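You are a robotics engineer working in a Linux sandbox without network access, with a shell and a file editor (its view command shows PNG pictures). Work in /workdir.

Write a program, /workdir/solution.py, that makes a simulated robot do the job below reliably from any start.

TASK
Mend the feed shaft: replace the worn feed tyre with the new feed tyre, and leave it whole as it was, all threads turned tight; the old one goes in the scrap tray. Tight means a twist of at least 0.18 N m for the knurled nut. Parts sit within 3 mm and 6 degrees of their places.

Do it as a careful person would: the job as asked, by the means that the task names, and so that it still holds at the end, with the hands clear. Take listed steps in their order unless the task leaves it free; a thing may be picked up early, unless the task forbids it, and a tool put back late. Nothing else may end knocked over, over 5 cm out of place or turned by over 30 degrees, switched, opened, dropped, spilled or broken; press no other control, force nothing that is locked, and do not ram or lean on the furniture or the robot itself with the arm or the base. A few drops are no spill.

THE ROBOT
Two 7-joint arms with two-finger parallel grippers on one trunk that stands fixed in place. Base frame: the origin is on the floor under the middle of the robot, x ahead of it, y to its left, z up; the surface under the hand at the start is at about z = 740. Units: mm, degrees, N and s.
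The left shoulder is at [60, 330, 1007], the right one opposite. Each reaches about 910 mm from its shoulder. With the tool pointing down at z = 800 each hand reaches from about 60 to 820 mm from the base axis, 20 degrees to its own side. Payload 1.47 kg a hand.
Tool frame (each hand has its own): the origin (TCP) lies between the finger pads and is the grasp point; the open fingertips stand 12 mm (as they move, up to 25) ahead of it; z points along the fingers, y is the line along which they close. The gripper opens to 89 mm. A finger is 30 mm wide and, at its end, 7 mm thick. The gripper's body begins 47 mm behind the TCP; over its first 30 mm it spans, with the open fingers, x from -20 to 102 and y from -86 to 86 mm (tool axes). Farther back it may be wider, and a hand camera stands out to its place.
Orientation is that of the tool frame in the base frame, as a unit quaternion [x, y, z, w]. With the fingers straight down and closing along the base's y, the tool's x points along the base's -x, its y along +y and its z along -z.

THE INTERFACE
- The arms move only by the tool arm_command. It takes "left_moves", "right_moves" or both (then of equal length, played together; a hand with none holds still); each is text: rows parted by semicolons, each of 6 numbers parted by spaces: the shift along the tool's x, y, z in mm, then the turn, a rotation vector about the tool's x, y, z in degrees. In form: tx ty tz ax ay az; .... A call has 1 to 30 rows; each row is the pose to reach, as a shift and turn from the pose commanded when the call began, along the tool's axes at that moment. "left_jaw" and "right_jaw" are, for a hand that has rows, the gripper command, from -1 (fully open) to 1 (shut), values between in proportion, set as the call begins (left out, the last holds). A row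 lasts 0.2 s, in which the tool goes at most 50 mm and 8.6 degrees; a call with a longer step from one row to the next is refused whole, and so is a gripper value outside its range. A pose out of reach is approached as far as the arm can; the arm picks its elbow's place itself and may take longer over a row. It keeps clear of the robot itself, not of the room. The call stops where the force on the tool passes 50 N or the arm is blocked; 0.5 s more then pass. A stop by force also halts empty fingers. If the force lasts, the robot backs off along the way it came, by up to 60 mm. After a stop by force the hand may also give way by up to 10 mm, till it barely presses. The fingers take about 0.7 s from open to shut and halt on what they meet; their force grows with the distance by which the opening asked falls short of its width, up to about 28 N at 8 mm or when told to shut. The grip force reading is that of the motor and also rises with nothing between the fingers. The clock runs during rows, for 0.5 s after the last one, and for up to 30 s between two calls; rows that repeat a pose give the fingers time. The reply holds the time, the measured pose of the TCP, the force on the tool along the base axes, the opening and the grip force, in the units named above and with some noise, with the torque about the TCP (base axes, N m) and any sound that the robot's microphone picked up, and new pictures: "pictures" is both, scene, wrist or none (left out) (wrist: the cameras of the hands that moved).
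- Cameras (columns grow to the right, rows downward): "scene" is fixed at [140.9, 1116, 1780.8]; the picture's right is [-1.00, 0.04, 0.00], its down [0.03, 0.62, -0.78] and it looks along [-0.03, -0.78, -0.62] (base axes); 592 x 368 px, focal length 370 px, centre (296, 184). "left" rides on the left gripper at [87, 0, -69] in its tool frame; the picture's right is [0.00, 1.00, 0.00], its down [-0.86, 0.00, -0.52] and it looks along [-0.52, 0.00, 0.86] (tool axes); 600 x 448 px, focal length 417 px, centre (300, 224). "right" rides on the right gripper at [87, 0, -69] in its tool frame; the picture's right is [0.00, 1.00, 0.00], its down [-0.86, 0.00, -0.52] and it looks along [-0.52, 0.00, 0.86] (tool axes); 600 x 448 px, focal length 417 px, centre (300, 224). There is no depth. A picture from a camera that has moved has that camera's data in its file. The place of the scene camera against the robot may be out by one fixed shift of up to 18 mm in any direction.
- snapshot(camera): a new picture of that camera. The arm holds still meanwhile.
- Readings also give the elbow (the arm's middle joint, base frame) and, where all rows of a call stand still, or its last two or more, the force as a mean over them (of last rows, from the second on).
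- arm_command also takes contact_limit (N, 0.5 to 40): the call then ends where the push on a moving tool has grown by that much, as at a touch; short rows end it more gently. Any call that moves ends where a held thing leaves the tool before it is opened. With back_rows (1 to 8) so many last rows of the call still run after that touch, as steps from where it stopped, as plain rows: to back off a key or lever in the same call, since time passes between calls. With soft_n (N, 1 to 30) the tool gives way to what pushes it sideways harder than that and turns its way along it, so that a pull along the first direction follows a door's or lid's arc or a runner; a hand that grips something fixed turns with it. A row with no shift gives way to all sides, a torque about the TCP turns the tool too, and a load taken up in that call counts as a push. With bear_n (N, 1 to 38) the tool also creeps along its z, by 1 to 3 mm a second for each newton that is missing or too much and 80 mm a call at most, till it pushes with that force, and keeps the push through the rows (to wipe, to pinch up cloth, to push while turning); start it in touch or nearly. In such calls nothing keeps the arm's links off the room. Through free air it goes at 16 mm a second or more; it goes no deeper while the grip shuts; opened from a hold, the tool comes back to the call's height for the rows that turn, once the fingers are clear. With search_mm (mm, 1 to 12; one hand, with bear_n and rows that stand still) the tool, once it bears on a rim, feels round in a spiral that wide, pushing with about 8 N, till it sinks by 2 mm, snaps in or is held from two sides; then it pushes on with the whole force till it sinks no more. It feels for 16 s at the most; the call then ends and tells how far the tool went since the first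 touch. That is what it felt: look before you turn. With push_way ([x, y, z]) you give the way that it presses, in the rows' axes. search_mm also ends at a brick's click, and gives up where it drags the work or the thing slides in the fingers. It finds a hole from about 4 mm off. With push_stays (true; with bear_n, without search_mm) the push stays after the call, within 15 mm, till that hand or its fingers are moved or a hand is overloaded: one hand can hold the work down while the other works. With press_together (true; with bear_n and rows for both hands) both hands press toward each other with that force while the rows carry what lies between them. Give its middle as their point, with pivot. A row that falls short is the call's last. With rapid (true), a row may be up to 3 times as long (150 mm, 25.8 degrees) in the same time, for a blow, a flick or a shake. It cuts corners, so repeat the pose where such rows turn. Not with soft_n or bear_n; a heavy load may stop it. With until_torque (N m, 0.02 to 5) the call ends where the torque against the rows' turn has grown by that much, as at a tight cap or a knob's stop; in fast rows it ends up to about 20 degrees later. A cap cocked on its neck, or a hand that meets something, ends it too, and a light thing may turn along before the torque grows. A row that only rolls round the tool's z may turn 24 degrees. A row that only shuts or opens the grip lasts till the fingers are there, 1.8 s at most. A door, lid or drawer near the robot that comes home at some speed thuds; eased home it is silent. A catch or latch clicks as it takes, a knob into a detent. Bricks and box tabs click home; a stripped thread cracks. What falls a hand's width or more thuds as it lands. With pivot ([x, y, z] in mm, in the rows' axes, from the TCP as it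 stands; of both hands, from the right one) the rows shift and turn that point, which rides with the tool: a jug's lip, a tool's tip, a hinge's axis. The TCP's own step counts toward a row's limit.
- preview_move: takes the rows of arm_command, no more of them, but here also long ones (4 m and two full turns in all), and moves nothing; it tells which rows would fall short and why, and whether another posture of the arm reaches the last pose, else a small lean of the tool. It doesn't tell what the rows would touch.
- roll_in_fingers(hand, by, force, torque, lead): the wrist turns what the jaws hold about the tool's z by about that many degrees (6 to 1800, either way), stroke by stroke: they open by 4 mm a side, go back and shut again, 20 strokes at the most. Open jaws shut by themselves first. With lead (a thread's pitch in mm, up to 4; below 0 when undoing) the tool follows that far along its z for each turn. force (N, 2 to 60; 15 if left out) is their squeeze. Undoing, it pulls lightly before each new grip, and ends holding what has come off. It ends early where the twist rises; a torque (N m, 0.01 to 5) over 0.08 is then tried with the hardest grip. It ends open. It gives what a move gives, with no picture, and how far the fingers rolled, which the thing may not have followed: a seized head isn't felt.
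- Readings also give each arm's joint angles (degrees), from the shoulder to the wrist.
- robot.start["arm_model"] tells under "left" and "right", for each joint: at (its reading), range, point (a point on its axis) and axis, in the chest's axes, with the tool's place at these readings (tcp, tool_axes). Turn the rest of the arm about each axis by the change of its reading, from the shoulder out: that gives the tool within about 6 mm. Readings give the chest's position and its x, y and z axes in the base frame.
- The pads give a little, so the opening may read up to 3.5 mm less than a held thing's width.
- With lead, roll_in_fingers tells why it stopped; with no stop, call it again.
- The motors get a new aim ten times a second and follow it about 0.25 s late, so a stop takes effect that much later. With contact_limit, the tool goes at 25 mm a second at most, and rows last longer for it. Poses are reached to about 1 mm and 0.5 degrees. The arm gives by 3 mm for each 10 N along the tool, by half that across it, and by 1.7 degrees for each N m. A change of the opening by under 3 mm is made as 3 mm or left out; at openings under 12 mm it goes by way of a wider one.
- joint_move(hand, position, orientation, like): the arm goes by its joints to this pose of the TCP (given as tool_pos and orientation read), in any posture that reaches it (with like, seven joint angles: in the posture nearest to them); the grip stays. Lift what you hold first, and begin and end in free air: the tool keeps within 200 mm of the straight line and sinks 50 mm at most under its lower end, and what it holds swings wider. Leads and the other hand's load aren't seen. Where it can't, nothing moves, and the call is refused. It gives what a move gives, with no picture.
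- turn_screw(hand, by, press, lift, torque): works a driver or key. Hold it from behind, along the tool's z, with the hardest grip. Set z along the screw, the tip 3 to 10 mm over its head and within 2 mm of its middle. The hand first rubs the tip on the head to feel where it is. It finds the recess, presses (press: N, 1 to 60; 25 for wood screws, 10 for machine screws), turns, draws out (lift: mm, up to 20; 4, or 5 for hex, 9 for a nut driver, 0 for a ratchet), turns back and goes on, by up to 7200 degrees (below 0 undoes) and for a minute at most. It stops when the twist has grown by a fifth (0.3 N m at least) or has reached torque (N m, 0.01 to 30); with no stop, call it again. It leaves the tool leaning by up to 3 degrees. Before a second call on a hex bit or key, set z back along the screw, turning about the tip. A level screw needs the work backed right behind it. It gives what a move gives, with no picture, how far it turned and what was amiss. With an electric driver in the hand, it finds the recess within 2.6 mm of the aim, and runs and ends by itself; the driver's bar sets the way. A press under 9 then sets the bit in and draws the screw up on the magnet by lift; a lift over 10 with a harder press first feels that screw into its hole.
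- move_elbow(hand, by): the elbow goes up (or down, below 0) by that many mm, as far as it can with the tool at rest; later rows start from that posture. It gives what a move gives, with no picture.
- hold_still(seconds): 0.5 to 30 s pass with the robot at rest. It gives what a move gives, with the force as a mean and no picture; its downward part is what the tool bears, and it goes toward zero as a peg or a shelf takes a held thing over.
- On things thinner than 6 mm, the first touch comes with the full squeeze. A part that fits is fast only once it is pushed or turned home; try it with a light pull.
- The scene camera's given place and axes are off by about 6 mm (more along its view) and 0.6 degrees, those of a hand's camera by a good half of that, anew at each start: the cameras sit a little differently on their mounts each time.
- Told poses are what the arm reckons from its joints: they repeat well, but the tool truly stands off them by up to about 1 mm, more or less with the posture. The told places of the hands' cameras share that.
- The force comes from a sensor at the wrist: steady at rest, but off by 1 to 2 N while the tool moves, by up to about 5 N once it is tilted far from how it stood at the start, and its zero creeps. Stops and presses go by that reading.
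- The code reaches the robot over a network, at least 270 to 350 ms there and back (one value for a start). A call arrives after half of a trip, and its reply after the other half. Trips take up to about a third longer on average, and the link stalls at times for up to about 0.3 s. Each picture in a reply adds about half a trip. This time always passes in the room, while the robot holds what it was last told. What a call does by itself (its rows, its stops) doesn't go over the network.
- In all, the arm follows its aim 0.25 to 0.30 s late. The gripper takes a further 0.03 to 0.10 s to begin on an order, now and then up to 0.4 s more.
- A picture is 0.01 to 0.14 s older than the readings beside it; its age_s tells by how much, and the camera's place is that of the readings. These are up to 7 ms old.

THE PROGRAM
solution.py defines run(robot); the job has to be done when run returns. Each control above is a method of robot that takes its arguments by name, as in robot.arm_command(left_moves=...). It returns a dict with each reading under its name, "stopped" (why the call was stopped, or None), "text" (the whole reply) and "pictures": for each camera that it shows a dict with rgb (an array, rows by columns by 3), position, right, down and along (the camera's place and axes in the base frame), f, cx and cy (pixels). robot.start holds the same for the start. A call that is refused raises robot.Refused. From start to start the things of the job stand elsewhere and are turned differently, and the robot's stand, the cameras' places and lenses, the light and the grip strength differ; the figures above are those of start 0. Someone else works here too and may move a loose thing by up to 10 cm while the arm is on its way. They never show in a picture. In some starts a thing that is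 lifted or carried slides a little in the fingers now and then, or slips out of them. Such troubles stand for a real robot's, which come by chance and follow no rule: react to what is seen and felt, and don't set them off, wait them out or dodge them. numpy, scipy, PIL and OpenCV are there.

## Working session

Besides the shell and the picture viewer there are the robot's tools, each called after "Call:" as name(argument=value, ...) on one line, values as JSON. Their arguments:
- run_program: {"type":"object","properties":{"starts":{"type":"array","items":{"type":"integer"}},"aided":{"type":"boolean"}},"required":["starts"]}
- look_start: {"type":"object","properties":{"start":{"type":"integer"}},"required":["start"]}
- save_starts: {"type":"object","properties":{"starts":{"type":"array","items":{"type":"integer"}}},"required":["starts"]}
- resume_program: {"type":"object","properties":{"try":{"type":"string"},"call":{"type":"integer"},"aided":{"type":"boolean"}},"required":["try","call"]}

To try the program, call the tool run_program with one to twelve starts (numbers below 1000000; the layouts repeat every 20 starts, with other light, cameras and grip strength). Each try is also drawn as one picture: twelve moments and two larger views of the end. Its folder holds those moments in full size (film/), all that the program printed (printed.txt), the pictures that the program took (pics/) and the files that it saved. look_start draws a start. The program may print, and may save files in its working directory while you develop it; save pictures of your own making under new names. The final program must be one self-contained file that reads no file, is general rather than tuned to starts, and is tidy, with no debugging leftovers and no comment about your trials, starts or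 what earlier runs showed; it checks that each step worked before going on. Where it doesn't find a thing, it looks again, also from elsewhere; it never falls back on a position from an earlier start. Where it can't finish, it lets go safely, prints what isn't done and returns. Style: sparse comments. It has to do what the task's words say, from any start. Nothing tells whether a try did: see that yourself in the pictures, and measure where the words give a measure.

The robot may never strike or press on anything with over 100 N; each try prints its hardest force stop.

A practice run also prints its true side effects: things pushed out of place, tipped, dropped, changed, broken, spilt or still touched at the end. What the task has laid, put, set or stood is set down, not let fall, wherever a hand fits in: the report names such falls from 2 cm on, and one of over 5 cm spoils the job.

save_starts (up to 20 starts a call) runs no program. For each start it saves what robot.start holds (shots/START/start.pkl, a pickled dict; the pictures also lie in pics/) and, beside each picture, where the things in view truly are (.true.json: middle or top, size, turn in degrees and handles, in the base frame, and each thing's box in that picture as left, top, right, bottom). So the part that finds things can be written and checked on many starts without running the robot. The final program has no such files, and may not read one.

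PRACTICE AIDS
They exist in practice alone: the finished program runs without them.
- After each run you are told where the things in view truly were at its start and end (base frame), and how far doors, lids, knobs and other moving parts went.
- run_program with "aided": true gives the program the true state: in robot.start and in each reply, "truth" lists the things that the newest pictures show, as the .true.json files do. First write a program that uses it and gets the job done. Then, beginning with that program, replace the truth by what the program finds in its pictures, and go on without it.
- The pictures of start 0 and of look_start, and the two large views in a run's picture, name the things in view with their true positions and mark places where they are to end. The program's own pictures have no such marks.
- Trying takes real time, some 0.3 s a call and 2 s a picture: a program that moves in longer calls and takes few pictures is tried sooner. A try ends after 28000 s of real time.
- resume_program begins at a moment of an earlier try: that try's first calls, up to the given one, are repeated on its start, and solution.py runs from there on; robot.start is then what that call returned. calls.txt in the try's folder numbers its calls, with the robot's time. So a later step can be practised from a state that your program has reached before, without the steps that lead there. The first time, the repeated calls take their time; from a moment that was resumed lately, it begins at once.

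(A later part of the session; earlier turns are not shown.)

```bash
cd /workdir && cat src/a_vision.py
```

```text
"""Mends the feed shaft: strips it down to the worn tyre, fits the new one and builds it up again."""
from functools import cached_property, partial
from itertools import chain
from typing import NamedTuple

import cv2
import numpy as np

UP = np.array([0.0, 0.0, 1.0])
TABLE = 740.0
SHAFT_TOP = TABLE + 147.0
CRUISE = SHAFT_TOP + 55.0       # TCP height for looking and for moving about
OVER_SHAFT = SHAFT_TOP + 46.0   # TCP height at which a held part passes over the shaft
OPEN = 88.8
SUPPORTS = (0.0, 8.0, 22.0)     # table, parts board, holder plate
PITCH = 1.25
THREAD = 7.5
TIGHT = 0.25

# Hue, saturation and value ranges, with the table as white.
COLOURS = {
    "orange": ((9, 30), (0.6, 1.0), (0.2, 9.0)),
    "brass": ((30, 58), (0.55, 1.0), (0.15, 9.0)),
    "blue": ((212, 245), (0.42, 1.0), (0.1, 9.0)),
    "green": ((115, 172), (0.22, 1.0), (0.08, 9.0)),
    "brown": ((8, 42), (0.2, 0.58), (0.1, 0.72)),
    "red": ((-14, 9), (0.42, 1.0), (0.2, 9.0)),
    "slate": ((195, 230), (0.13, 0.38), (0.3, 0.95)),
    "table": ((-60, 300), (0.0, 0.085), (0.6, 1.4)),
}


def note(*words):
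    pass


class Setback(Exception):
    """A step went wrong and may be tried again."""


def unit(v):
    return v / np.maximum(np.linalg.norm(v, axis=-1, keepdims=True), 1e-9)


def turn(degrees):
    return cv2.Rodrigues(np.radians(np.asarray(degrees, float)))[0]


def turn_of(matrix):
    return np.degrees(cv2.Rodrigues(matrix)[0].ravel())


def wrap(degrees):
    return (degrees + 180.0) % 360.0 - 180.0


def bearing(v):
    return np.degrees(np.arctan2(v[1], v[0]))


def apart(a, b):
    return np.hypot(a[0] - b[0], a[1] - b[1])


def grid(*axes):
    return np.stack(np.meshgrid(*axes, indexing="ij"), -1).reshape(-1, len(axes))


def span(half, step):
    return np.arange(-half, half + step / 2, step)


def finger_reach(width):
    """How far the fingertips stand ahead of the TCP at this opening."""
    return np.sqrt(55.0 ** 2 - (width / 2 - 8.9) ** 2) - 29.8


def finger_boxes(width):
    """The finger on the tool's +y side, as boxes in the tool frame."""
    tip, y = finger_reach(width), width / 2
    return [np.array(box) for box in (([-15, y, -47], [15, y + 7, tip]),
                                      ([-15, y, -47], [15, y + 13, tip - 18]),
                                      ([-20, y, -77], [20, y + 41, tip - 50]))]


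def behind_box(points, eye, low, high):
    way = eye - points + 1e-9
    a, b = (low - points) / way, (high - points) / way
    return np.maximum(np.minimum(a, b).max(1), 0) < np.minimum(np.maximum(a, b).min(1), 1)


def behind_cylinder(points, eye, radius, bottom, top):
    way = eye - points + 1e-9
    a, b = (bottom - points[:, 2]) / way[:, 2], (top - points[:, 2]) / way[:, 2]
    first, last = np.maximum(np.minimum(a, b), 0), np.minimum(np.maximum(a, b), 1)
    nearest = np.clip(-(points * way)[:, :2].sum(1) / (way[:, :2] ** 2).sum(1), first, last)
    return (first < last) & (np.linalg.norm((points + nearest[:, None] * way)[:, :2], axis=1) < radius)


class Frame(NamedTuple):
    """A place and an orientation."""
    p: np.ndarray
    R: np.ndarray = np.eye(3)

    def out(self, points):
        return points @ self.R.T + self.p

    def into(self, points):
        return (points - self.p) @ self.R

    def carry(self, other):
        return Frame(self.out(other.p), self.R @ other.R)

    def holds(self, other):
        return Frame(self.into(other.p), self.R.T @ other.R)

    @property
    def lean(self):
        return np.degrees(np.arccos(np.clip(self.R[2, 2], -1, 1)))


class Body:
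    """Coaxial cylinders (radius, bottom, top), further circles (radius, z) and a block under them.

    Covers are cylinders that only hide things.
    """

    def __init__(self, solids=(), circles=(), block=None, covers=()):
        self.solids, self.circles, self.block, self.covers = list(solids), list(circles), block, list(covers)

    def shows(self, points, eye):
        seen = np.ones(len(points), bool)
        for radius, bottom, top in self.solids + self.covers:
            seen &= ~behind_cylinder(points, eye, radius - 0.15, bottom + 0.15, top - 0.15)
        if self.block:
            x, y, z = self.block
            seen &= ~behind_box(points, eye, np.array([-x, -y, 0]) + 0.1, np.array([x, y, z]) - 0.1)
        return seen

    def outline(self, view, pose):
        """Points on the edges that the camera sees, and the edges' directions."""
        eye = pose.into(view.eye.p)
        points, ways, lines = [], [], []
        for radius, z in self.circles + [(r, z) for r, *ends in self.solids for z in ends]:
            a = np.linspace(0, 2 * np.pi, int(28 + 1.5 * radius), endpoint=False)
            if abs(eye[2] - z) < 0.06 * np.linalg.norm(eye):
                # Of a face seen edge-on only the near rim shows.
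                inner = any(r > radius and bottom - 1 < z < top + 1 for r, bottom, top in self.solids)
                a = a[(np.cos(a) * eye[0] + np.sin(a) * eye[1] > radius) & (not inner)]
            points.append(np.c_[radius * np.cos(a), radius * np.sin(a), np.full_like(a, z)])
            ways.append(np.c_[-np.sin(a), np.cos(a), np.zeros_like(a)])
        for radius, bottom, top in self.solids:
            for side in (1, -1):
                a = np.arctan2(eye[1], eye[0]) + side * np.arccos(min(1, radius / (np.hypot(*eye[:2]) + 1e-6)))
                rim = radius * np.array([np.cos(a), np.sin(a), 0])
                lines.append((rim + bottom * UP, rim + top * UP, 2.5))
        if self.block:
            corners = np.array([[1, 1, 1], [-1, 1, 1], [-1, -1, 1], [1, -1, 1]]) * self.block
            lines += [(corners[i], corners[i - 1], 3.0) for i in range(4)]
        for a, b, step in lines:
            n = int(np.linalg.norm(b - a) / step) + 1
            points.append(a + np.outer((np.arange(n) + 0.5) / n, b - a))
            ways.append(np.tile(unit(b - a), (n, 1)))
        points, ways = np.vstack(points), np.vstack(ways)
        seen = self.shows(points, eye) & view.sees(pose.out(points))
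        return pose.out(points[seen]), ways[seen] @ pose.R.T


class Part(Body):
    """A ring of the stack, about its middle. seat is that middle's height on the shaft."""

    def __init__(self, name, colour, radius, height, seat, width, bore=4.45, hub=0.0, collar=None, spare=2.0):
        top = height / 2
        solids = [(radius, -top, top)]
        if collar:
            solids = [(collar[0], -top, collar[1] - top), (radius, collar[1] - top, top)]
        if hub:
            solids = [(hub, -top, top), (radius, 0.5 - top, top - 0.5)]
        super().__init__(solids, [(bore, -top), (bore, top)])
        self.name, self.colour, self.radius, self.height = name, colour, radius, height
        self.seat, self.width, self.collar = TABLE + seat, width, collar
        self.face = (max(bore, hub) + radius) / 2
        # Tyres sit deeper than the fingers are long, so the hand leans to let the shaft pass its body.
        self.tilt = 30.0 if hub else 0.0
        self.spare = spare

    def depth(self, R):
        """How far the lowest point lies under the middle."""
        return max(r * np.hypot(R[0, 2], R[1, 2]) - z * R[2, 2] for r, *ends in self.solids for z in ends)

    def hold(self, tilt):
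        """Where its middle goes in the tool frame when it is taken standing."""
        lowest = np.array([15.0 if tilt else 0.0, 0.0, finger_reach(self.width)])
        up = Aim(UP, 0.0, tilt).R[2]
        return lowest + up * (self.height / 2 - self.spare) + np.cross([0, 1, 0], up) * 7.8 * bool(tilt)

    def threaded(self, z):
        """Its look with the shaft through it and its middle at this height."""
        if SHAFT_TOP < z + self.height / 2 + 2:
            return self
        return Body(self.solids, covers=[(4.2, 0.0, SHAFT_TOP - z)])

    def coloured(self, view, pose, wall=True):
        """The share of its visible surface that has its colour."""
        a = np.linspace(0, 2 * np.pi, 24, endpoint=False)
        _, bottom, top = self.solids[-1]
        rings = [(self.face, top), (self.face, bottom)] + [(self.radius, bottom + 3), (self.radius, top - 3)] * wall
        points = np.vstack([np.c_[r * np.cos(a), r * np.sin(a), np.full_like(a, z)] for r, z in rings])
        points = pose.out(points[self.shows(points, pose.into(view.eye.p))])
        points = points[view.sees(points)]
        return view.sample(view.mask(self.colour), view.project(points)[None]).mean() if len(points) else 0.0


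NUT = Part("knurled nut", "steel", 15.0, 15.0, 139.5, 28.0, bore=4.3, collar=(7.5, 5.0))
BUSH = Part("brass bush", "brass", 11.0, 15.0, 124.5, 20.4)
DISC = Part("guide disc", "orange", 18.0, 13.0, 110.5, 33.4, spare=1.7)
SPACER = Part("long spacer", "blue", 9.0, 26.0, 91.0, 16.4, spare=6.0)
WORN = Part("worn feed tyre", "brown", 19.8, 24.0, 66.0, 38.0, hub=12.0, spare=2.5)
NEW = Part("new feed tyre", "green", 20.0, 24.0, 66.0, 38.8, hub=12.0, spare=2.5)
PLATE = (44.45, 54.6, 21.7)
TRAY = Body(block=(59.5, 59.5, 28.0))


def holder_body(stack, with_parts=False):
    """The holder about the middle of its foot. The parts on it have play, so they mostly just hide it."""
    parts = [(r, a + part.seat - TABLE, b + part.seat - TABLE) for part in stack for r, a, b in part.solids]
    fixed = [(23.0, 22.0, 40.0), (9.0, 40.0, 54.0)]
    if with_parts:
        return Body(parts, block=PLATE, covers=fixed)
    return Body([(4.0, 40.0, 145.0)], [(3.0, 147.0)], PLATE, fixed + parts)


class View:
    """A hand camera's picture, with the camera's mount corrected."""

    def __init__(self, picture, tool, width, mount, white=None):
        self.tool, self.width, self.f = tool, width, picture["f"]
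        self.centre = np.array([picture["cx"], picture["cy"]]) - 0.5
        u, _, vt = np.linalg.svd(np.array([picture[k] for k in ("right", "down", "along")], float).T)
        self.told = Frame(np.array(picture["position"], float), u @ vt)
        self.remount(mount)
        image = cv2.GaussianBlur(picture["rgb"].astype(np.float32), (0, 0), 0.7)
        pixels = image[::4, ::4].reshape(-1, 3)
        bright = pixels.max(1)
        plain = (pixels.min(1) > 0.75 * bright) & (bright > np.percentile(bright, 40))
        table = np.median(pixels[plain] if plain.any() else pixels, 0)
        self.white = table / table.mean() if white is None else white
        self.image = (image / (self.white * table.mean())).astype(np.float32)
        self.masks = {}

    def remount(self, mount):
        self.eye = self.told.carry(Frame(mount[:3], turn(mount[3:])))

    def project(self, points):
        q = self.eye.into(points)
        return self.centre + self.f * q[..., :2] / np.maximum(q[..., 2:], 1)

    def at_height(self, pixels, z):
        flat = (np.asarray(pixels, float) - self.centre) / self.f
        way = np.concatenate([flat, np.ones_like(flat[..., :1])], -1) @ self.eye.R.T
        return self.eye.p + way * (z - self.eye.p[2]) / np.minimum(way[..., 2:], -1e-6)

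    @staticmethod
    def sample(image, pixels):
        pixels = pixels.astype(np.float32)
        return cv2.remap(image, pixels[..., 0], pixels[..., 1], cv2.INTER_LINEAR, borderMode=cv2.BORDER_REPLICATE)

    def sees(self, points, margin=1.2):
        """Which points lie in the picture and not behind a finger."""
        pixels = self.project(points)
        seen = ((pixels > 4) & (pixels < np.array(self.image.shape[1::-1]) - 5)).all(1)
        points, eye = self.tool.into(points), self.tool.into(self.eye.p)
        for side in ([1, 1, 1], [1, -1, 1]):
            for low, high in finger_boxes(self.width):
                seen &= ~behind_box(points * side, eye * side, low - margin, high + margin)
        return seen

    def normals(self, points, ways):
        pixels = self.project(points)
        along = unit(self.project(points + 0.2 * ways) - pixels)
        return pixels, along[:, ::-1] * [1, -1]

    @cached_property
    def tensor(self):
        gx, gy = (cv2.Sobel(self.image, cv2.CV_32F, *d, scale=0.125) for d in ((1, 0), (0, 1)))
        return cv2.GaussianBlur(np.dstack([(a * b).sum(2) for a, b in ((gx, gx), (gx, gy), (gy, gy))]), (0, 0), 0.8)

    @cached_property
    def hsv(self):
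        hsv = cv2.cvtColor(cv2.GaussianBlur(self.image, (0, 0), 0.8), cv2.COLOR_RGB2HSV)
        hsv[..., 0] = (hsv[..., 0] + 60) % 360 - 60
        return hsv

    def mask(self, colour):
        if colour not in self.masks:
            if colour == "steel":
                found = self.steel()
            else:
                low, high = np.array(COLOURS[colour]).T
                found = ((self.hsv >= low) & (self.hsv <= high)).all(2)
            self.masks[colour] = found.astype(np.float32)
        return self.masks[colour]

    def steel(self):
        """Grey that is bluer than the table around it, or clearly lighter or darker."""
        small = np.clip(self.image[::4, ::4] * 150, 0, 255).astype(np.uint8)
        around = cv2.resize(cv2.medianBlur(small, 41), self.image.shape[1::-1]) / 150.0 + 0.01
        ratio = cv2.GaussianBlur(self.image, (0, 0), 1.5) / around
        level = ratio.mean(2)
        odd = (ratio[..., 2] - ratio[..., 0] > 0.025 * level) | (abs(level - 1) > 0.25)
        return odd & (self.hsv[..., 1] < 0.16) & (self.hsv[..., 2] > 0.2)

    def blobs(self, colour, z):
        """Patches of a colour, as their outlines and areas on the level z."""
        mask = cv2.morphologyEx(self.mask(colour).astype(np.uint8), cv2.MORPH_CLOSE, np.ones((3, 3), np.uint8))
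        mask = cv2.morphologyEx(mask, cv2.MORPH_OPEN, np.ones((3, 3), np.uint8))
        for contour in cv2.findContours(mask, cv2.RETR_EXTERNAL, cv2.CHAIN_APPROX_SIMPLE)[0]:
            hull = self.at_height(cv2.convexHull(contour)[:, 0], z)[:, :2].astype(np.float32)
            if len(hull) > 2 and 100 < hull[:, 0].mean() < 1000 and abs(hull[:, 1].mean()) < 800:
                yield hull, cv2.contourArea(hull)


def edge_match(body, view, pose, shifts=np.zeros((1, 3))):
    """How well the picture's edges follow the body's outline, 0 to 1, for each shift of the pose."""
    points, ways = body.outline(view, pose)
    if len(points) < 25:
        return np.zeros(len(shifts))
    nx, ny = view.normals(points, ways)[1].T
    xx, xy, yy = np.moveaxis(view.sample(view.tensor, view.project(points + shifts[:, None])), -1, 0)
    across = np.maximum(nx * nx * xx + 2 * nx * ny * xy + ny * ny * yy, 0)
    along = np.maximum(xx + yy - across, 0)
    return np.tanh(np.maximum(np.sqrt(across) - 2 * np.sqrt(along), 0) / 0.025).mean(1)


def best_match(body, view, poses, shifts, cost=0.0):
    """The best shift of each pose, best first, as (match, pose). cost is charged for each mm of shift."""
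    found = []
    for pose in poses:
        match = edge_match(body, view, pose, shifts) - cost * np.linalg.norm(shifts, axis=1)
        found.append((match.max(), Frame(pose.p + shifts[match.argmax()], pose.R)))
    return sorted(found, key=lambda item: -item[0])


def nearest_edges(view, points, ways, window):
    """For each point the offset to the picture's edge along its normal, that normal and a weight."""
    pixels, normals = view.normals(points, ways)
    steps = span(np.ceil(window) + 1, 0.5)
    line = pixels[:, None] + steps[:, None] * normals[:, None]
    profile = sum(view.sample(view.image, line + k * normals[:, None, ::-1] * [1, -1]) for k in (-1, 0, 1)) / 3
    slope = np.linalg.norm(profile[:, 2:] - profile[:, :-2], axis=2)
    before, here, after, steps = slope[:, :-2], slope[:, 1:-1], slope[:, 2:], steps[2:-2]
    merit = (here > before) * (here >= after) * np.sqrt(here) * np.exp(-0.5 * (steps / (0.6 * window)) ** 2)
    at = np.arange(len(points)), merit.argmax(1)
    fine = 0.25 * (before[at] - after[at]) / np.minimum(before[at] - 2 * here[at] + after[at], -1e-9)
    weights = np.clip((here[at] - 0.015) / 0.06, 0, 1) * (merit[at] > 0)
    return steps[at[1]] + np.clip(fine, -0.5, 0.5), normals, weights


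def refine(body, views, pose, slack, axes=np.eye(3), windows=(4, 3, 2, 2), mount=None):
    """Fits a pose to the edges. slack: how far it may shift along and turn about the axes.

    A given mount of the camera is fitted along with it, in place.
    """
    slack = np.r_[slack, (4, 4, 8, 0.6, 0.6, 0.6) if mount is not None else np.zeros(6)] + 1e-6
    moved = np.r_[np.zeros(6), mount if mount is not None else np.zeros(6)]
    for window in windows:
        rows, offsets, weights = [], [], []
        for view in views:
            points, ways = body.outline(view, pose)
            if len(points) < 12:
                continue
            offset, normals, weight = nearest_edges(view, points, ways, window)
            q = view.eye.into(points)
            slope = np.c_[normals, -(normals * q[:, :2]).sum(1) / q[:, 2]] * (view.f / q[:, 2:])
            pull = slope @ view.eye.R.T
            rows.append(np.c_[pull @ axes, np.radians(np.cross(points - pose.p, pull)) @ axes,
                              -slope, -np.radians(np.cross(q, slope))])
            offsets.append(offset)
            weights.append(weight)
        if not rows:
            break
        rows, offsets, weights = np.vstack(rows), np.concatenate(offsets), np.concatenate(weights)
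        step = np.zeros(12)
        for scale in window * np.array([2, 0.6, 0.4, 0.3, 0.25, 0.25]):
            w = weights / (1 + ((rows @ step - offsets) / scale) ** 2) / window ** 2
            step = np.linalg.solve(rows.T * w @ rows + np.diag(slack ** -2), rows.T * w @ offsets - moved / slack ** 2)
        moved += step
        pose = Frame(pose.p + axes @ step[:3], turn(axes @ step[3:6]) @ pose.R)
        if mount is not None:
            mount[:] = moved[6:]
            for view in views:
                view.remount(mount)
    return pose


def find_block(body, view, colour, plausible=lambda pose: True):
    """Finds the holder's plate or the tray by colour and size."""
    x, y, z = body.block
    found = []
    for hull, area in view.blobs(colour, TABLE + z):
        if 0.55 < area / (4 * x * y) < 1.8:
            middle, _, angle = cv2.minAreaRect(hull)
            poses = [Frame(np.array([*middle, TABLE]), turn(UP * (angle + quarter + off)))
                     for quarter in (0, 90) for off in span(9, 3)]
            pose = best_match(body, view, poses, grid(span(20, 2), span(20, 2), [0]))[0][1]
            pose = refine(body, [view], pose, (5, 5, 4, 0, 0, 5))
            if plausible(pose):
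                found.append((edge_match(body, view, pose)[0], Frame(np.array([*pose.p[:2], TABLE]), pose.R)))
    match, pose = max(found, key=lambda item: item[0], default=(0, None))
    return pose if match > 0.55 else None


def likeness(part, view, pose):
    return edge_match(part, view, pose)[0] * min(1.0, 0.3 + 1.2 * part.coloured(view, pose))


def fit_loose(part, views, pose):
    """Refines a loose part's pose; one that stands or lies on the table is fitted as just that."""
    pose = refine(part, views, pose, (5, 5, 5, 12, 12, 12), windows=(4, 3, 3, 2, 2))
    axis = pose.R[:, 2] if part.collar or pose.lean < 90 else -pose.R[:, 2]
    lean = np.degrees(np.arccos(np.clip(axis[2], -1, 1)))
    square = abs(lean - 90 * round(lean / 90)) < 8
    R = turn(UP * bearing(axis)) @ turn([0, 90 * round(lean / 90) if square else lean, 0])
    if not square:
        return Frame(pose.p, R)
    rest = TABLE + part.depth(R)
    # A single picture tells the height only by the part's size.
    doubt = 3.0 + (len(views) == 1) * np.sum((pose.p - views[0].eye.p) ** 2) / (2 * views[0].f * part.radius)
    if abs(pose.p[2] - rest) > doubt:
        return refine(part, views, Frame(pose.p, R), (3, 3, 3, 0, 0, 5), windows=(2, 2))
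    pose = Frame(views[-1].at_height(views[-1].project(pose.p), rest), R)
    return refine(part, views, pose, (3, 3, 0, 0, 0, 5), windows=(2, 2))


def part_at(part, view, pixel):
    """Tries the ways in which the part may rest where this pixel looks."""
    leans = [(0, 0)] + [(22, a) for a in range(0, 360, 60)]
    leans += [(90, a) for a in range(0, 360 if part.collar else 180, 15)] + [(180, 0)] * bool(part.collar)
    poses = []
    for lean, heading in leans:
        R = turn(UP * heading) @ turn([0, lean, 0])
        poses += [Frame(view.at_height(pixel, TABLE + z + part.depth(R)), R) for z in SUPPORTS]
    best = best_match(part, view, poses, grid(span(9, 1.5), span(9, 1.5), [0]))[:6]
    poses = [fit_loose(part, [view], pose) for _, pose in best]
    return max(((likeness(part, view, pose), pose) for pose in poses), key=lambda item: item[0])


def find_part(part, view, expected=None):
    """The pose of a loose part in this picture, or None."""
    if expected is not None:
        pose = fit_loose(part, [view], best_match(part, view, [expected], grid(span(8, 1), span(8, 1), [0]))[0][1])
        if likeness(part, view, pose) > (0.5 if part is NUT else 0.62):
            return pose
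    found, z = [], TABLE + part.height / 2
    for hull, area in view.blobs(part.colour, z):
        if 0.4 < area / (np.pi * part.radius ** 2) < 6:
            found.append(part_at(part, view, view.project(np.array([*cv2.minAreaRect(hull)[0], z]))))
    score, pose = max(found, key=lambda item: item[0], default=(0, None))
    return pose if score > 0.45 else None


def find_in_hand(part, view, grip):
    """Where the part now sits in the tool frame, given where it last sat; None if it isn't seen there."""
    axes, last = view.tool.R, view.tool.carry(grip)

    def merit(pose):
        explained = (edge_match(part, view, pose)[0] - 0.3) * min(len(part.outline(view, pose)[0]) / 110, 1)
        return explained - 0.012 * np.linalg.norm(pose.p - last.p) - 0.008 * last.holds(pose).lean

    poses = [Frame(last.p, turn(axes[:, 1] * a) @ last.R) for a in span(24, 6)]
    shifts = grid(span(12, 0.75), [0], span(12, 0.75)) @ axes.T
    starts = [start for _, start in best_match(part, view, poses, shifts, 0.015)]
    starts = [last] + sorted(starts, key=merit)[-3:]
    pose = max((refine(part, [view], start, (4, 0.5, 4, 0.5, 8, 0), axes, (4, 3, 3, 2, 2, 2)) for start in starts), key=merit)
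    note("in hand", part.name, view.tool.into(pose.p), view.tool.into(pose.p) - grip.p, last.holds(pose).lean, edge_match(part, view, pose)[0])
    return view.tool.holds(pose) if edge_match(part, view, pose)[0] > 0.5 else None


def gap_on_shaft(part, view, holder):
    """How far over its seat the part sits on the shaft; None if it isn't seen there."""
    def at(z):
        return Frame(np.array([*holder.p[:2], z]))

    def merit(pose):
        colour = 1.0 if part is NUT else min(1.0, 2 * part.coloured(view, pose, wall=False))
        return edge_match(part.threaded(pose.p[2]), view, pose)[0] * colour

    pose = max(map(at, np.arange(part.seat - 2, SHAFT_TOP + part.height / 2 + 1, 1.0)), key=merit)
    play = 0.0 if part is NUT else 0.15
    pose = refine(part.threaded(pose.p[2]), [view], pose, (play, play, 2, 0, 0, 0), windows=(3, 2, 2))
    note("gap", part.name, pose.p[2] - part.seat, merit(pose))
    return pose.p[2] - part.seat if merit(pose) > 0.55 else None
```

```bash
cd /workdir && cat src/b_arm.py
```

```text
class Aim(NamedTuple):
    """A pose of the TCP. At yaw 0 the camera faces the robot; a positive tilt dips the camera."""
    p: np.ndarray
    yaw: float
    tilt: float = 0.0

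    @property
    def R(self):
        return turn(UP * self.yaw) @ turn([0, -self.tilt, 0]) @ np.diag([-1.0, 1.0, -1.0])

    @property
    def frame(self):
        return Frame(self.p, self.R)

    def shifted(self, by):
        return self._replace(p=self.p + by)

    def at_height(self, z):
        return self._replace(p=np.array([*self.p[:2], z]))


def aim_for(point, in_tool, yaw, tilt=0.0):
    """The aim that brings a point of the tool frame to a point of the room."""
    aim = Aim(np.asarray(point, float), yaw, tilt)
    return aim.shifted(-aim.R @ in_tool)


def hand_hull(width):
    """Points on the outside of the hand, in the tool frame."""
    boxes = [box * side for box in finger_boxes(width) for side in ([1, 1, 1], [1, -1, 1])]
    boxes += [([-20, -45, -100], [102, 45, -47]), ([-45, -50, -170], [45, 50, -90])]
    return np.vstack([grid(*(np.linspace(a, b, int(abs(b - a) / 8) + 2) for a, b in zip(*box))) for box in boxes])


class Arm:
    def __init__(self, robot, side):
        self.robot, self.side = robot, side
        self.sign = 1 if side == "left" else -1
        self.shoulder = np.array([60.0, 330.0 * self.sign])
        self.mount, self.white, self.calibrated = np.zeros(6), None, False
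        self.held = self.seen = self.correction = None
        self.read(robot.start)
        self.resync()
        self.first_view = self.view(robot.start["pictures"][side])
        self.white = self.first_view.white

    def read(self, reply):
        x, y, z, w = reply[self.side + "_orientation"]
        half = np.array([x, y, z])
        R = turn(unit(half) * 2 * np.degrees(np.arctan2(np.linalg.norm(half), w)))
        self.tool = Frame(np.array(reply[self.side + "_tool_pos"], float), R)
        self.force = np.array(reply[self.side + "_wrist_force"], float)
        self.twist = reply[self.side + "_wrist_torque"][2]
        self.width = reply[self.side + "_grip_width"]
        self.wrist = reply[self.side + "_joint angles"][6]
        return reply

    def resync(self):
        """Takes the measured pose for the commanded one. The yaw counts whole turns, as the wrist does."""
        R = self.tool.R
        yaw = bearing([R[1, 1], -R[0, 1]])
        tilt = np.degrees(np.arctan2(-R[2, 0], -R[2, 2]))
        near = self.azimuth(self.tool.p) + self.sign * (180 + self.wrist)
        self.aim = Aim(self.tool.p, near + wrap(yaw - near), tilt)
        self.commanded = self.tool

    def azimuth(self, point):
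        return bearing(point[:2] - self.shoulder)

    def yaw_at(self, point, yaw=None):
        """The given yaw as the wrist can have it there; by default an easy one."""
        middle = self.azimuth(point) + 180 * self.sign
        return middle - 140 * self.sign if yaw is None else middle + wrap(yaw - middle)

    def over(self, point, z=CRUISE, reach=660.0):
        """An upright aim over the point, or as near to that as the arm gets."""
        way = np.asarray(point[:2]) - self.shoulder
        xy = self.shoulder + unit(way) * np.clip(np.linalg.norm(way), 260.0, reach)
        return Aim(np.array([*xy, z]), self.yaw_at(xy))

    def steps(self, path, step, swing):
        aims, a = [], self.aim
        for b in path:
            angle = np.hypot(b.yaw - a.yaw, b.tilt - a.tilt)
            n = int(max(np.linalg.norm(b.p - a.p) / step, angle / swing) + 0.999) or 1
            aims += [Aim(*(u + (v - u) * k / n for u, v in zip(a, b))) for k in range(1, n + 1)]
            a = b
        return aims

    def rows(self, rows):
        return {self.side + "_moves": "; ".join(" ".join(f"{v:.3f}" for v in row) for row in rows)}

    def rows_to(self, aims):
        return self.rows([np.r_[self.commanded.into(a.p), turn_of(self.commanded.R.T @ a.R)] for a in aims])

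    def reaches(self, *path):
        try:
            reply = self.robot.preview_move(**self.rows_to(self.steps(path, 400.0, 45.0)))
        except self.robot.Refused:
            return False
        return "fall short" not in reply["text"]

    def command(self, rows, width=None, **options):
        if width is not None:
            options[self.side + "_jaw"] = float(np.clip(1 - width / 44.4, -1, 1))
        try:
            return self.read(self.robot.arm_command(**rows, **options))
        except self.robot.Refused as why:
            self.resync()
            raise Setback(f"a move was refused: {why}") from why

    def check_grip(self):
        if self.held and abs(self.width - self.held.width) > 3.5:
            part, self.held = self.held, None
            self.resync()
            raise Setback(f"the {part.name} slipped out of the fingers")

    def move(self, *path, step=32.0, width=None, touch=None):
        """Goes through the aims. With touch (N) it ends at a contact, and tells whether it did."""
        aims = self.steps(path, step, 7.5)
        options = {"contact_limit": touch} if touch else {}
        while aims:
            n = max(k for k in range(1, 31) if k <= len(aims) and
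                    all(abs(a.yaw - self.aim.yaw) + abs(a.tilt - self.aim.tilt) < 165 for a in aims[:k]))
            chunk, aims = aims[:n], aims[n:]
            reply = self.command(self.rows_to(chunk), width, **options)
            self.check_grip()
            if touch and "as much as was asked" in (reply["stopped"] or ""):
                way = unit(chunk[-1].p - self.aim.p)
                self.aim = chunk[-1]._replace(p=self.aim.p + way * ((self.tool.p - self.aim.p) @ way))
                self.commanded = self.aim.frame
                return True
            self.arrive(chunk[-1], reply)
        return False

    def arrive(self, aim, reply):
        miss, twist = self.tool.p - aim.p, turn_of(self.tool.R @ aim.R.T)
        if reply["stopped"] or np.linalg.norm(miss) > 6 or np.linalg.norm(twist) > 4:
            self.resync()
            raise Setback(f"the {self.side} arm fell short of its aim: {reply['stopped'] or 'out of reach'}")
        # Rows are relative, so a lasting miss in free air is an error in the reckoned command.
        share = 0.35 * (np.linalg.norm(self.force) < 3)
        self.aim, self.commanded = aim, Frame(aim.p + share * miss, turn(share * twist) @ aim.R)

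    def jaw(self, width):
        self.command(self.rows([np.zeros(6)]), width)

    def release(self, extra=14.0):
        part, self.held = self.held, None
        self.jaw(part.width + extra)

    def roll(self, degrees, rise, width, swing=23.0, **options):
        """Sets the jaws, then turns about the upright tool (to the left above 0). Tells whether the twist stopped it."""
        n = int(abs(degrees) / swing) + 1
        rows = [np.array([0, 0, -rise, 0, 0, -degrees]) * k / n for k in range(n + 1)]
        reply = self.command(self.rows(rows), width, **options)
        if reply["stopped"]:
            self.resync()
            return True
        self.arrive(Aim(self.aim.p + rise * UP, self.aim.yaw + degrees), reply)
        return False

    def press(self, shifts, **options):
        """Bears down lightly while going through sideways shifts."""
        rows = [np.r_[shift @ self.commanded.R, 0, 0, 0] for shift in shifts]
        self.command(self.rows(rows), push_way=list(-self.commanded.R[2]), **options)
        self.check_grip()
        self.aim = self.aim._replace(p=self.tool.p)
        self.commanded = self.aim.frame

    @property
    def grip(self):
        """The held part's pose in the tool frame."""
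        return self.seen.carry(self.correction)

    def regard(self, view):
        """Follows a slide of the held part; tells whether it is seen."""
        seen = find_in_hand(self.held, view, self.seen)
        self.seen = seen or self.seen
        return seen is not None

    def underside(self):
        return self.tool.out(self.grip.p)[2] - self.held.height / 2

    def view(self, picture):
        return View(picture, self.tool, self.width, self.mount, self.white)

    def look(self):
        return self.view(self.robot.snapshot(camera=self.side)["pictures"][self.side])

    def park(self):
        rest = np.array([250.0, 520.0 * self.sign, 1080.0])
        if np.linalg.norm(self.aim.p - rest) > 10:
            self.move(self.aim.at_height(max(self.aim.p[2], CRUISE)), Aim(rest, self.yaw_at(rest)), step=45.0)
```

```bash
cd /workdir && sed -n 1,290p src/c_job.py
```

```text
class Job:
    def __init__(self, robot):
        self.right, self.left = Arm(robot, "right"), Arm(robot, "left")
        self.stack = [WORN, SPACER, DISC, BUSH, NUT]
        self.loose = {}         # poses of the parts that are known to rest off the shaft
        self.seated = {}        # by seat, the gap that the camera read before the part was touched
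        self.holder = self.tray = None
        self.tries = 0
        self.cells = grid(np.arange(200.0, 900, 5), np.arange(-600.0, 600, 5), [TABLE])
        self.bare = np.zeros(len(self.cells), bool)

    # ---- finding things

    def use(self, arm):
        (self.left if arm is self.right else self.right).park()
        if self.holder is not None and not arm.calibrated:
            self.calibrate(arm)
        return arm

    def look_from(self, arm, aim, width):
        path = [arm.aim.at_height(CRUISE)] * bool(arm.aim.p[2] < CRUISE - 5)
        arm.move(*path, aim, step=45.0, width=width)
        return arm.look()

    def sweep(self, near):
        """Views of the whole table from high up, nearest first, and from other places at each try."""
        aside = 40 * min(self.tries, 1) * turn(UP * 137 * self.tries)[:2, 0]
        spots = [np.array([x, y]) for x in (300.0, 470.0) for y in (-420.0, -220.0, -20.0, 180.0, 400.0)]
        spots.sort(key=lambda spot: (spot[1] > 300) != (near[1] > 300) or apart(spot + [120, 0], near) / 1e4)
        for spot in spots:
            arm = self.use(self.left if spot[1] > 300 else self.right)
            aim = arm.over(spot + aside, TABLE + 290)
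            yield self.look_from(arm, aim._replace(yaw=arm.sign * max(0.0, arm.sign * aim.yaw - 10)), OPEN)

    def search(self, name, finder, views, near):
        for view in chain(views, self.sweep(near)):
            found = finder(view)
            if found is not None:
                return found
        raise Setback(f"the {name} is nowhere to be seen")

    def map_table(self, view):
        seen = view.sees(self.cells, 6.0)
        if seen.any():
            self.bare[seen] |= view.sample(view.mask("table"), view.project(self.cells[seen])[:, None])[:, 0] > 0.9

    def find_holder(self, view):
        def plausible(pose):
            if self.holder is not None:
                return apart(pose.p, self.holder.p) < 130
            return DISC.coloured(view, Frame(np.array([*pose.p[:2], DISC.seat]))) > 0.25

        return find_block(holder_body(self.stack, True), view, "slate", plausible)

    def find_tray(self, views, near):
        self.tray = self.search("scrap tray", lambda view: find_block(TRAY, view, "red"), views, near)

    def survey(self):
        views = [self.right.first_view, self.left.first_view]
        for view in views:
            self.map_table(view)
        self.holder = self.search("shaft holder", self.find_holder, views, self.right.aim.p)
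        self.find_tray(views, self.holder.p)
        self.loose[NEW] = self.search(NEW.name, lambda view: find_part(NEW, view), views[::-1], self.holder.p)
        self.use(self.right)

    def calibrate(self, arm):
        """Fits the camera's mount to views of the holder from several sides."""
        if arm is self.right:
            view = self.look_from(arm, arm.over(self.holder.p, CRUISE + 40), OPEN)
            self.holder, before = self.find_holder(view), self.holder
            if self.holder is None or apart(before.p, self.holder.p) > 25:
                raise Setback("the shaft holder isn't where it seemed to be")
            top = arm.over(self.holder.p, reach=720.0)
            aims = [top._replace(yaw=top.yaw - 130), top._replace(yaw=top.yaw - 65).shifted(40 * UP),
                    aim_for(top.at_height(SHAFT_TOP + 5).p, [0, 0, 60], top.yaw, 30), top]
        else:
            way = unit(self.holder.p[:2] - arm.shoulder)
            top = arm.over(self.holder.p[:2] - 50 * way, reach=600.0)
            aims = [top._replace(yaw=top.yaw - 20), arm.over(top.p[:2] - 70 * way, CRUISE + 70)]
        views = [self.look_from(arm, aim, OPEN) for aim in aims]
        body, mount = holder_body(self.stack, True), np.zeros(6)
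        slack = (6, 6, 0.7, 0, 0, 3) if arm is self.right else (0.5, 0.5, 0.5, 0, 0, 0.5)
        pose = refine(body, views, self.holder, slack, windows=(14, 12, 10, 8, 6, 5, 4, 3, 2, 2, 2), mount=mount)
        note("calibration", arm.side, mount, pose.p, [edge_match(body, view, pose)[0] for view in views])
        if min(edge_match(body, view, pose)[0] for view in views) < 0.5:
            raise Setback(f"the {arm.side} camera's views of the holder don't agree")
        arm.mount, arm.calibrated = mount, True
        if arm is self.right:
            self.holder = pose
        for view in views:
            self.map_table(view)

    def track_holder(self, view):
        """Updates the holder's pose from a close view; tells whether it is about where it was."""
        body = holder_body(self.stack)
        poses = [Frame(self.holder.p, turn(UP * a) @ self.holder.R) for a in span(9, 3)]
        pose = best_match(body, view, poses, grid(span(6, 1), span(6, 1), [0]))[0][1]
        pose = refine(body, [view], pose, (3, 3, 0, 0, 0, 3), windows=(3, 2, 2))
        matches = [edge_match(shape, view, pose)[0] for shape in (body, Body(block=PLATE, covers=body.covers))]
        note("holder", pose.p, bearing(pose.R[:, 0]), matches)
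        if max(matches) > 0.55:
            self.holder = pose
        return max(matches) > 0.55

    def visit_holder(self, swing=0.0):
        """Brings the open right hand over the shaft and returns its view."""
        for _ in range(3):
            arm = self.use(self.right)
            aim = arm.over(self.holder.p, reach=720.0)
            view = self.look_from(arm, aim._replace(yaw=aim.yaw - swing), 60.0)
            if self.track_holder(view):
                return view
            found = self.search("shaft holder", self.find_holder, [view], self.holder.p)
            self.holder = Frame(np.array([*found.p[:2], self.holder.p[2]]), found.R)
            swing += 35.0
        raise Setback("the shaft holder isn't seen clearly")

    def gap(self, part):
        """Looks how far over its seat the part sits on the shaft; None if it isn't on it."""
        self.stack = [other for other in self.stack if other is not part]
        for swing in (0.0, 60.0):
            self.stack.append(part)
            gap = gap_on_shaft(part, self.visit_holder(swing), self.holder)
            if gap is not None:
                return gap - self.seated.setdefault(part.seat, np.clip(gap, -2, 2))
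            self.stack.pop()
        return None

    def locate(self, part, arm=None):
        """Looks at a loose part from above, searching if need be. Returns the arm that looked and its view."""
        for _ in range(3):
            expected = self.loose.pop(part, None)
            near = expected.p if expected else self.holder.p - [60, 60, 0]
            used = self.use(arm or (self.right if apart(near, self.right.shoulder) < 790 else self.left))
            view = self.look_from(used, used.over(near), 70.0)
            pose = find_part(part, view, expected)
            self.loose[part] = pose or self.search(part.name, lambda view: find_part(part, view), [], near)
            if pose and apart(pose.p, near) < 40:
                note("located", part.name, pose.p, pose.lean, likeness(part, view, pose))
                return used, view
        raise Setback(f"the {part.name} isn't seen clearly")

    # ---- room to move

    def clearance(self, points, but):
        """How far the points stay from the holder, the tray and the loose parts."""
        def block(pose, half):
            return (abs(pose.into(points)[:, :2]) - half[:2]).max(1)

        def post(pose, radius):
            return np.linalg.norm((points - pose.p)[:, :2], axis=1) - radius

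        things = [(block(self.holder, PLATE), TABLE + PLATE[2]), (post(self.holder, 23), SHAFT_TOP),
                  (abs(block(self.tray, TRAY.block) + 3.5) - 3.5, TABLE + TRAY.block[2])]
        for part, pose in self.loose.items():
            if part is not but:
                radius = np.hypot(part.radius, part.height / 2 * (pose.lean > 10))
                things.append((post(pose, radius), pose.p[2] + part.depth(pose.R)))
        return min(np.maximum(side, points[:, 2] - top).min() for side, top in things)

    def fits(self, aim, part):
        return self.clearance(aim.frame.out(hand_hull(part.width + 20)), part) > 4

    def feasible(self, arm, aim, part):
        return self.fits(aim, part) and arm.reaches(aim.at_height(CRUISE), aim)

    def from_cells(self, point):
        return np.linalg.norm(self.cells[:, :2] - point[:2], axis=1)

    def free_spots(self, arm, near):
        """Places on the bare table with room for a part and the fingers, best first."""
        bare = self.bare.reshape(len(np.unique(self.cells[:, 0])), -1).astype(np.uint8)
        bare = cv2.morphologyEx(bare, cv2.MORPH_CLOSE, np.ones((2, 2), np.uint8))
        room = 5 * cv2.distanceTransform(np.pad(bare, 1), cv2.DIST_L2, 5)[1:-1, 1:-1].ravel()
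        good = (room > 35) & (self.from_cells(self.holder.p) > 115) & (self.from_cells(self.tray.p) > 120)
        good &= self.cells[:, 0] < self.holder.p[0] + 30
        for reacher in (arm, self.right):
            good &= abs(self.from_cells(reacher.shoulder) - 480) < 170
        for pose in self.loose.values():
            good &= self.from_cells(pose.p) > 75
        cost = self.from_cells(near) - 2 * np.minimum(room, 70)
        for _ in range(12):
            if not good.any():
                break
            spot = self.cells[good][cost[good].argmin()]
            good &= self.from_cells(spot) > 35
            yield spot

    def yaws(self, arm, point):
        """Yaws for working at a point, easiest first; after repeated setbacks others come first."""
        offsets = np.roll([0, -15, 20, 40, 60, 80, 105, 130, 160, 190, 220, 250], -3 * (self.tries // 2))
        return arm.yaw_at(point) + arm.sign * offsets

    # ---- holding parts

    def close_on(self, arm, part, pose):
        """Grips a part that rests at the pose, and notes how it sits in the hand."""
        arm.jaw(0.0)
        if abs(arm.width - part.width) > 2.5:
            raise Setback(f"the fingers missed the {part.name}")
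        view, on_shaft = arm.look(), part in self.stack
        body = part.threaded(pose.p[2]) if on_shaft else part
        slack = (0.2 if arm.aim.tilt else 1.5, 1.5, 0, 0, 0, 0)
        grip = arm.tool.holds(refine(body, [view], pose, slack, turn(UP * arm.aim.yaw), (5, 3, 2, 2)))
        seen = grip if on_shaft else find_in_hand(part, view, grip)
        if seen is None:
            raise Setback(f"the {part.name} isn't seen in the fingers")
        # The table tells the part's range better than its size does, so later looks are corrected by as much.
        arm.held, arm.seen = part, seen
        arm.correction = seen.holds(grip) if np.linalg.norm(seen.p - grip.p) < 2.5 else Frame(np.zeros(3))
        self.loose.pop(part, None)

    def pick(self, arm, part, view, plan):
        """Takes a loose part. plan gives the aim for its pose."""
        pose = self.loose[part]
        aim = plan(pose)
        arm.move(aim.at_height(CRUISE), aim.shifted((2 * part.depth(pose.R) + 26) * UP), width=part.width + 20)
        close = arm.look()
        pose = fit_loose(part, [view, close], pose)
        note("close", part.name, pose.p, pose.lean, likeness(part, close, pose), likeness(part, view, pose))
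        if likeness(part, close, pose) < 0.4:
            raise Setback(f"the {part.name} is no longer where it was")
        self.loose[part], aim = pose, plan(pose)
        arm.move(aim.at_height(arm.aim.p[2] - 12))
        if arm.move(aim, step=5.0, touch=4.0):
            if arm.aim.p[2] > aim.p[2] + 4:
                raise Setback(f"the fingers met something on the way to the {part.name}")
            arm.move(arm.aim.shifted(1.5 * UP))
        self.close_on(arm, part, pose)

    def set_down(self, arm, aim, travel):
        """Carries the held part at the travel height to the aim and lets go once it bears on something."""
        part = arm.held
        arm.move(arm.aim.at_height(max(arm.aim.p[2], travel)), aim.at_height(travel), aim.shifted(34 * UP))
        if not arm.move(aim.shifted(-14 * UP), step=3.5, touch=3.0) or arm.aim.p[2] > aim.p[2] + 12:
            self.bare &= self.from_cells(arm.tool.out(arm.grip.p)) > 30
            raise Setback(f"the {part.name} can't be set down there")
        self.loose[part] = arm.tool.carry(arm.grip)
        note("set down", part.name, self.loose[part].p, arm.aim.p[2] - aim.p[2])
        arm.release()
        arm.move(arm.aim.shifted(30 * UP), arm.aim.at_height(CRUISE))

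    def resting_aim(self, arm, spot, tilt):
        """An aim at which the held part or the fingers touch down at the spot, or None."""
        tips = grid([-15, 15], [0], [finger_reach(arm.width)]) - arm.grip.p
        for yaw in self.yaws(arm, spot):
            R = Aim(spot, yaw, tilt).R
            depth = max(arm.held.depth(R @ arm.grip.R), -(tips @ R.T)[:, 2].min())
            aim = aim_for(spot + depth * UP, arm.grip.p, yaw, tilt)
            if self.feasible(arm, aim, arm.held):
                return aim
        return None

    def put_aside(self, arm, near, tilt):
        """Sets the held part down on a free place of the table."""
        part = arm.held
        for spot in self.free_spots(arm, near):
            easy = aim_for(spot + part.height / 2 * UP, part.hold(part.tilt), self.right.yaw_at(spot), part.tilt)
            aim = self.fits(easy, part) and self.resting_aim(arm, spot, tilt)
            if aim:
                passes_shaft = min(apart(p, self.holder.p) for p in np.linspace(arm.aim.p, aim.p, 20)) < 160
                return self.set_down(arm, aim, OVER_SHAFT if passes_shaft else TABLE + 95)
        raise Setback(f"there is no free place for the {part.name}")

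    def plan_pick(self, arm, part, tilt):
        """A plan for taking a standing part at this tilt of the hand, or None."""
        for yaw in self.yaws(arm, self.loose[part].p):
            def plan(pose, yaw=yaw):
                return aim_for(pose.p, part.hold(tilt), yaw, tilt)

            if self.feasible(arm, plan(self.loose[part]), part):
                return plan
        return None

    def plan_shift(self, arm, part):
        """A plan for taking a part however it rests, and the tilt at which to set it down."""
        pose = self.loose[part]
        if pose.lean < 8:
            return self.plan_pick(arm, part, 0.0), 0.0
        lean, heading = pose.lean, bearing(-pose.R[:, 2])
        first, swing = min(lean, 30.0), min(lean, 75.0)
        options = [(heading, first, first - swing), (heading + 180, first - swing, first)]
        if lean > 170:
            options = [(yaw, 30.0, -45.0) for yaw in self.yaws(arm, pose.p)]
        elif lean > 80 and not part.collar:
            options += [(yaw + 180, a, b) for yaw, a, b in options]
        options += [(heading, 0.0, 0.0), (heading + 180, 0.0, 0.0)]
```

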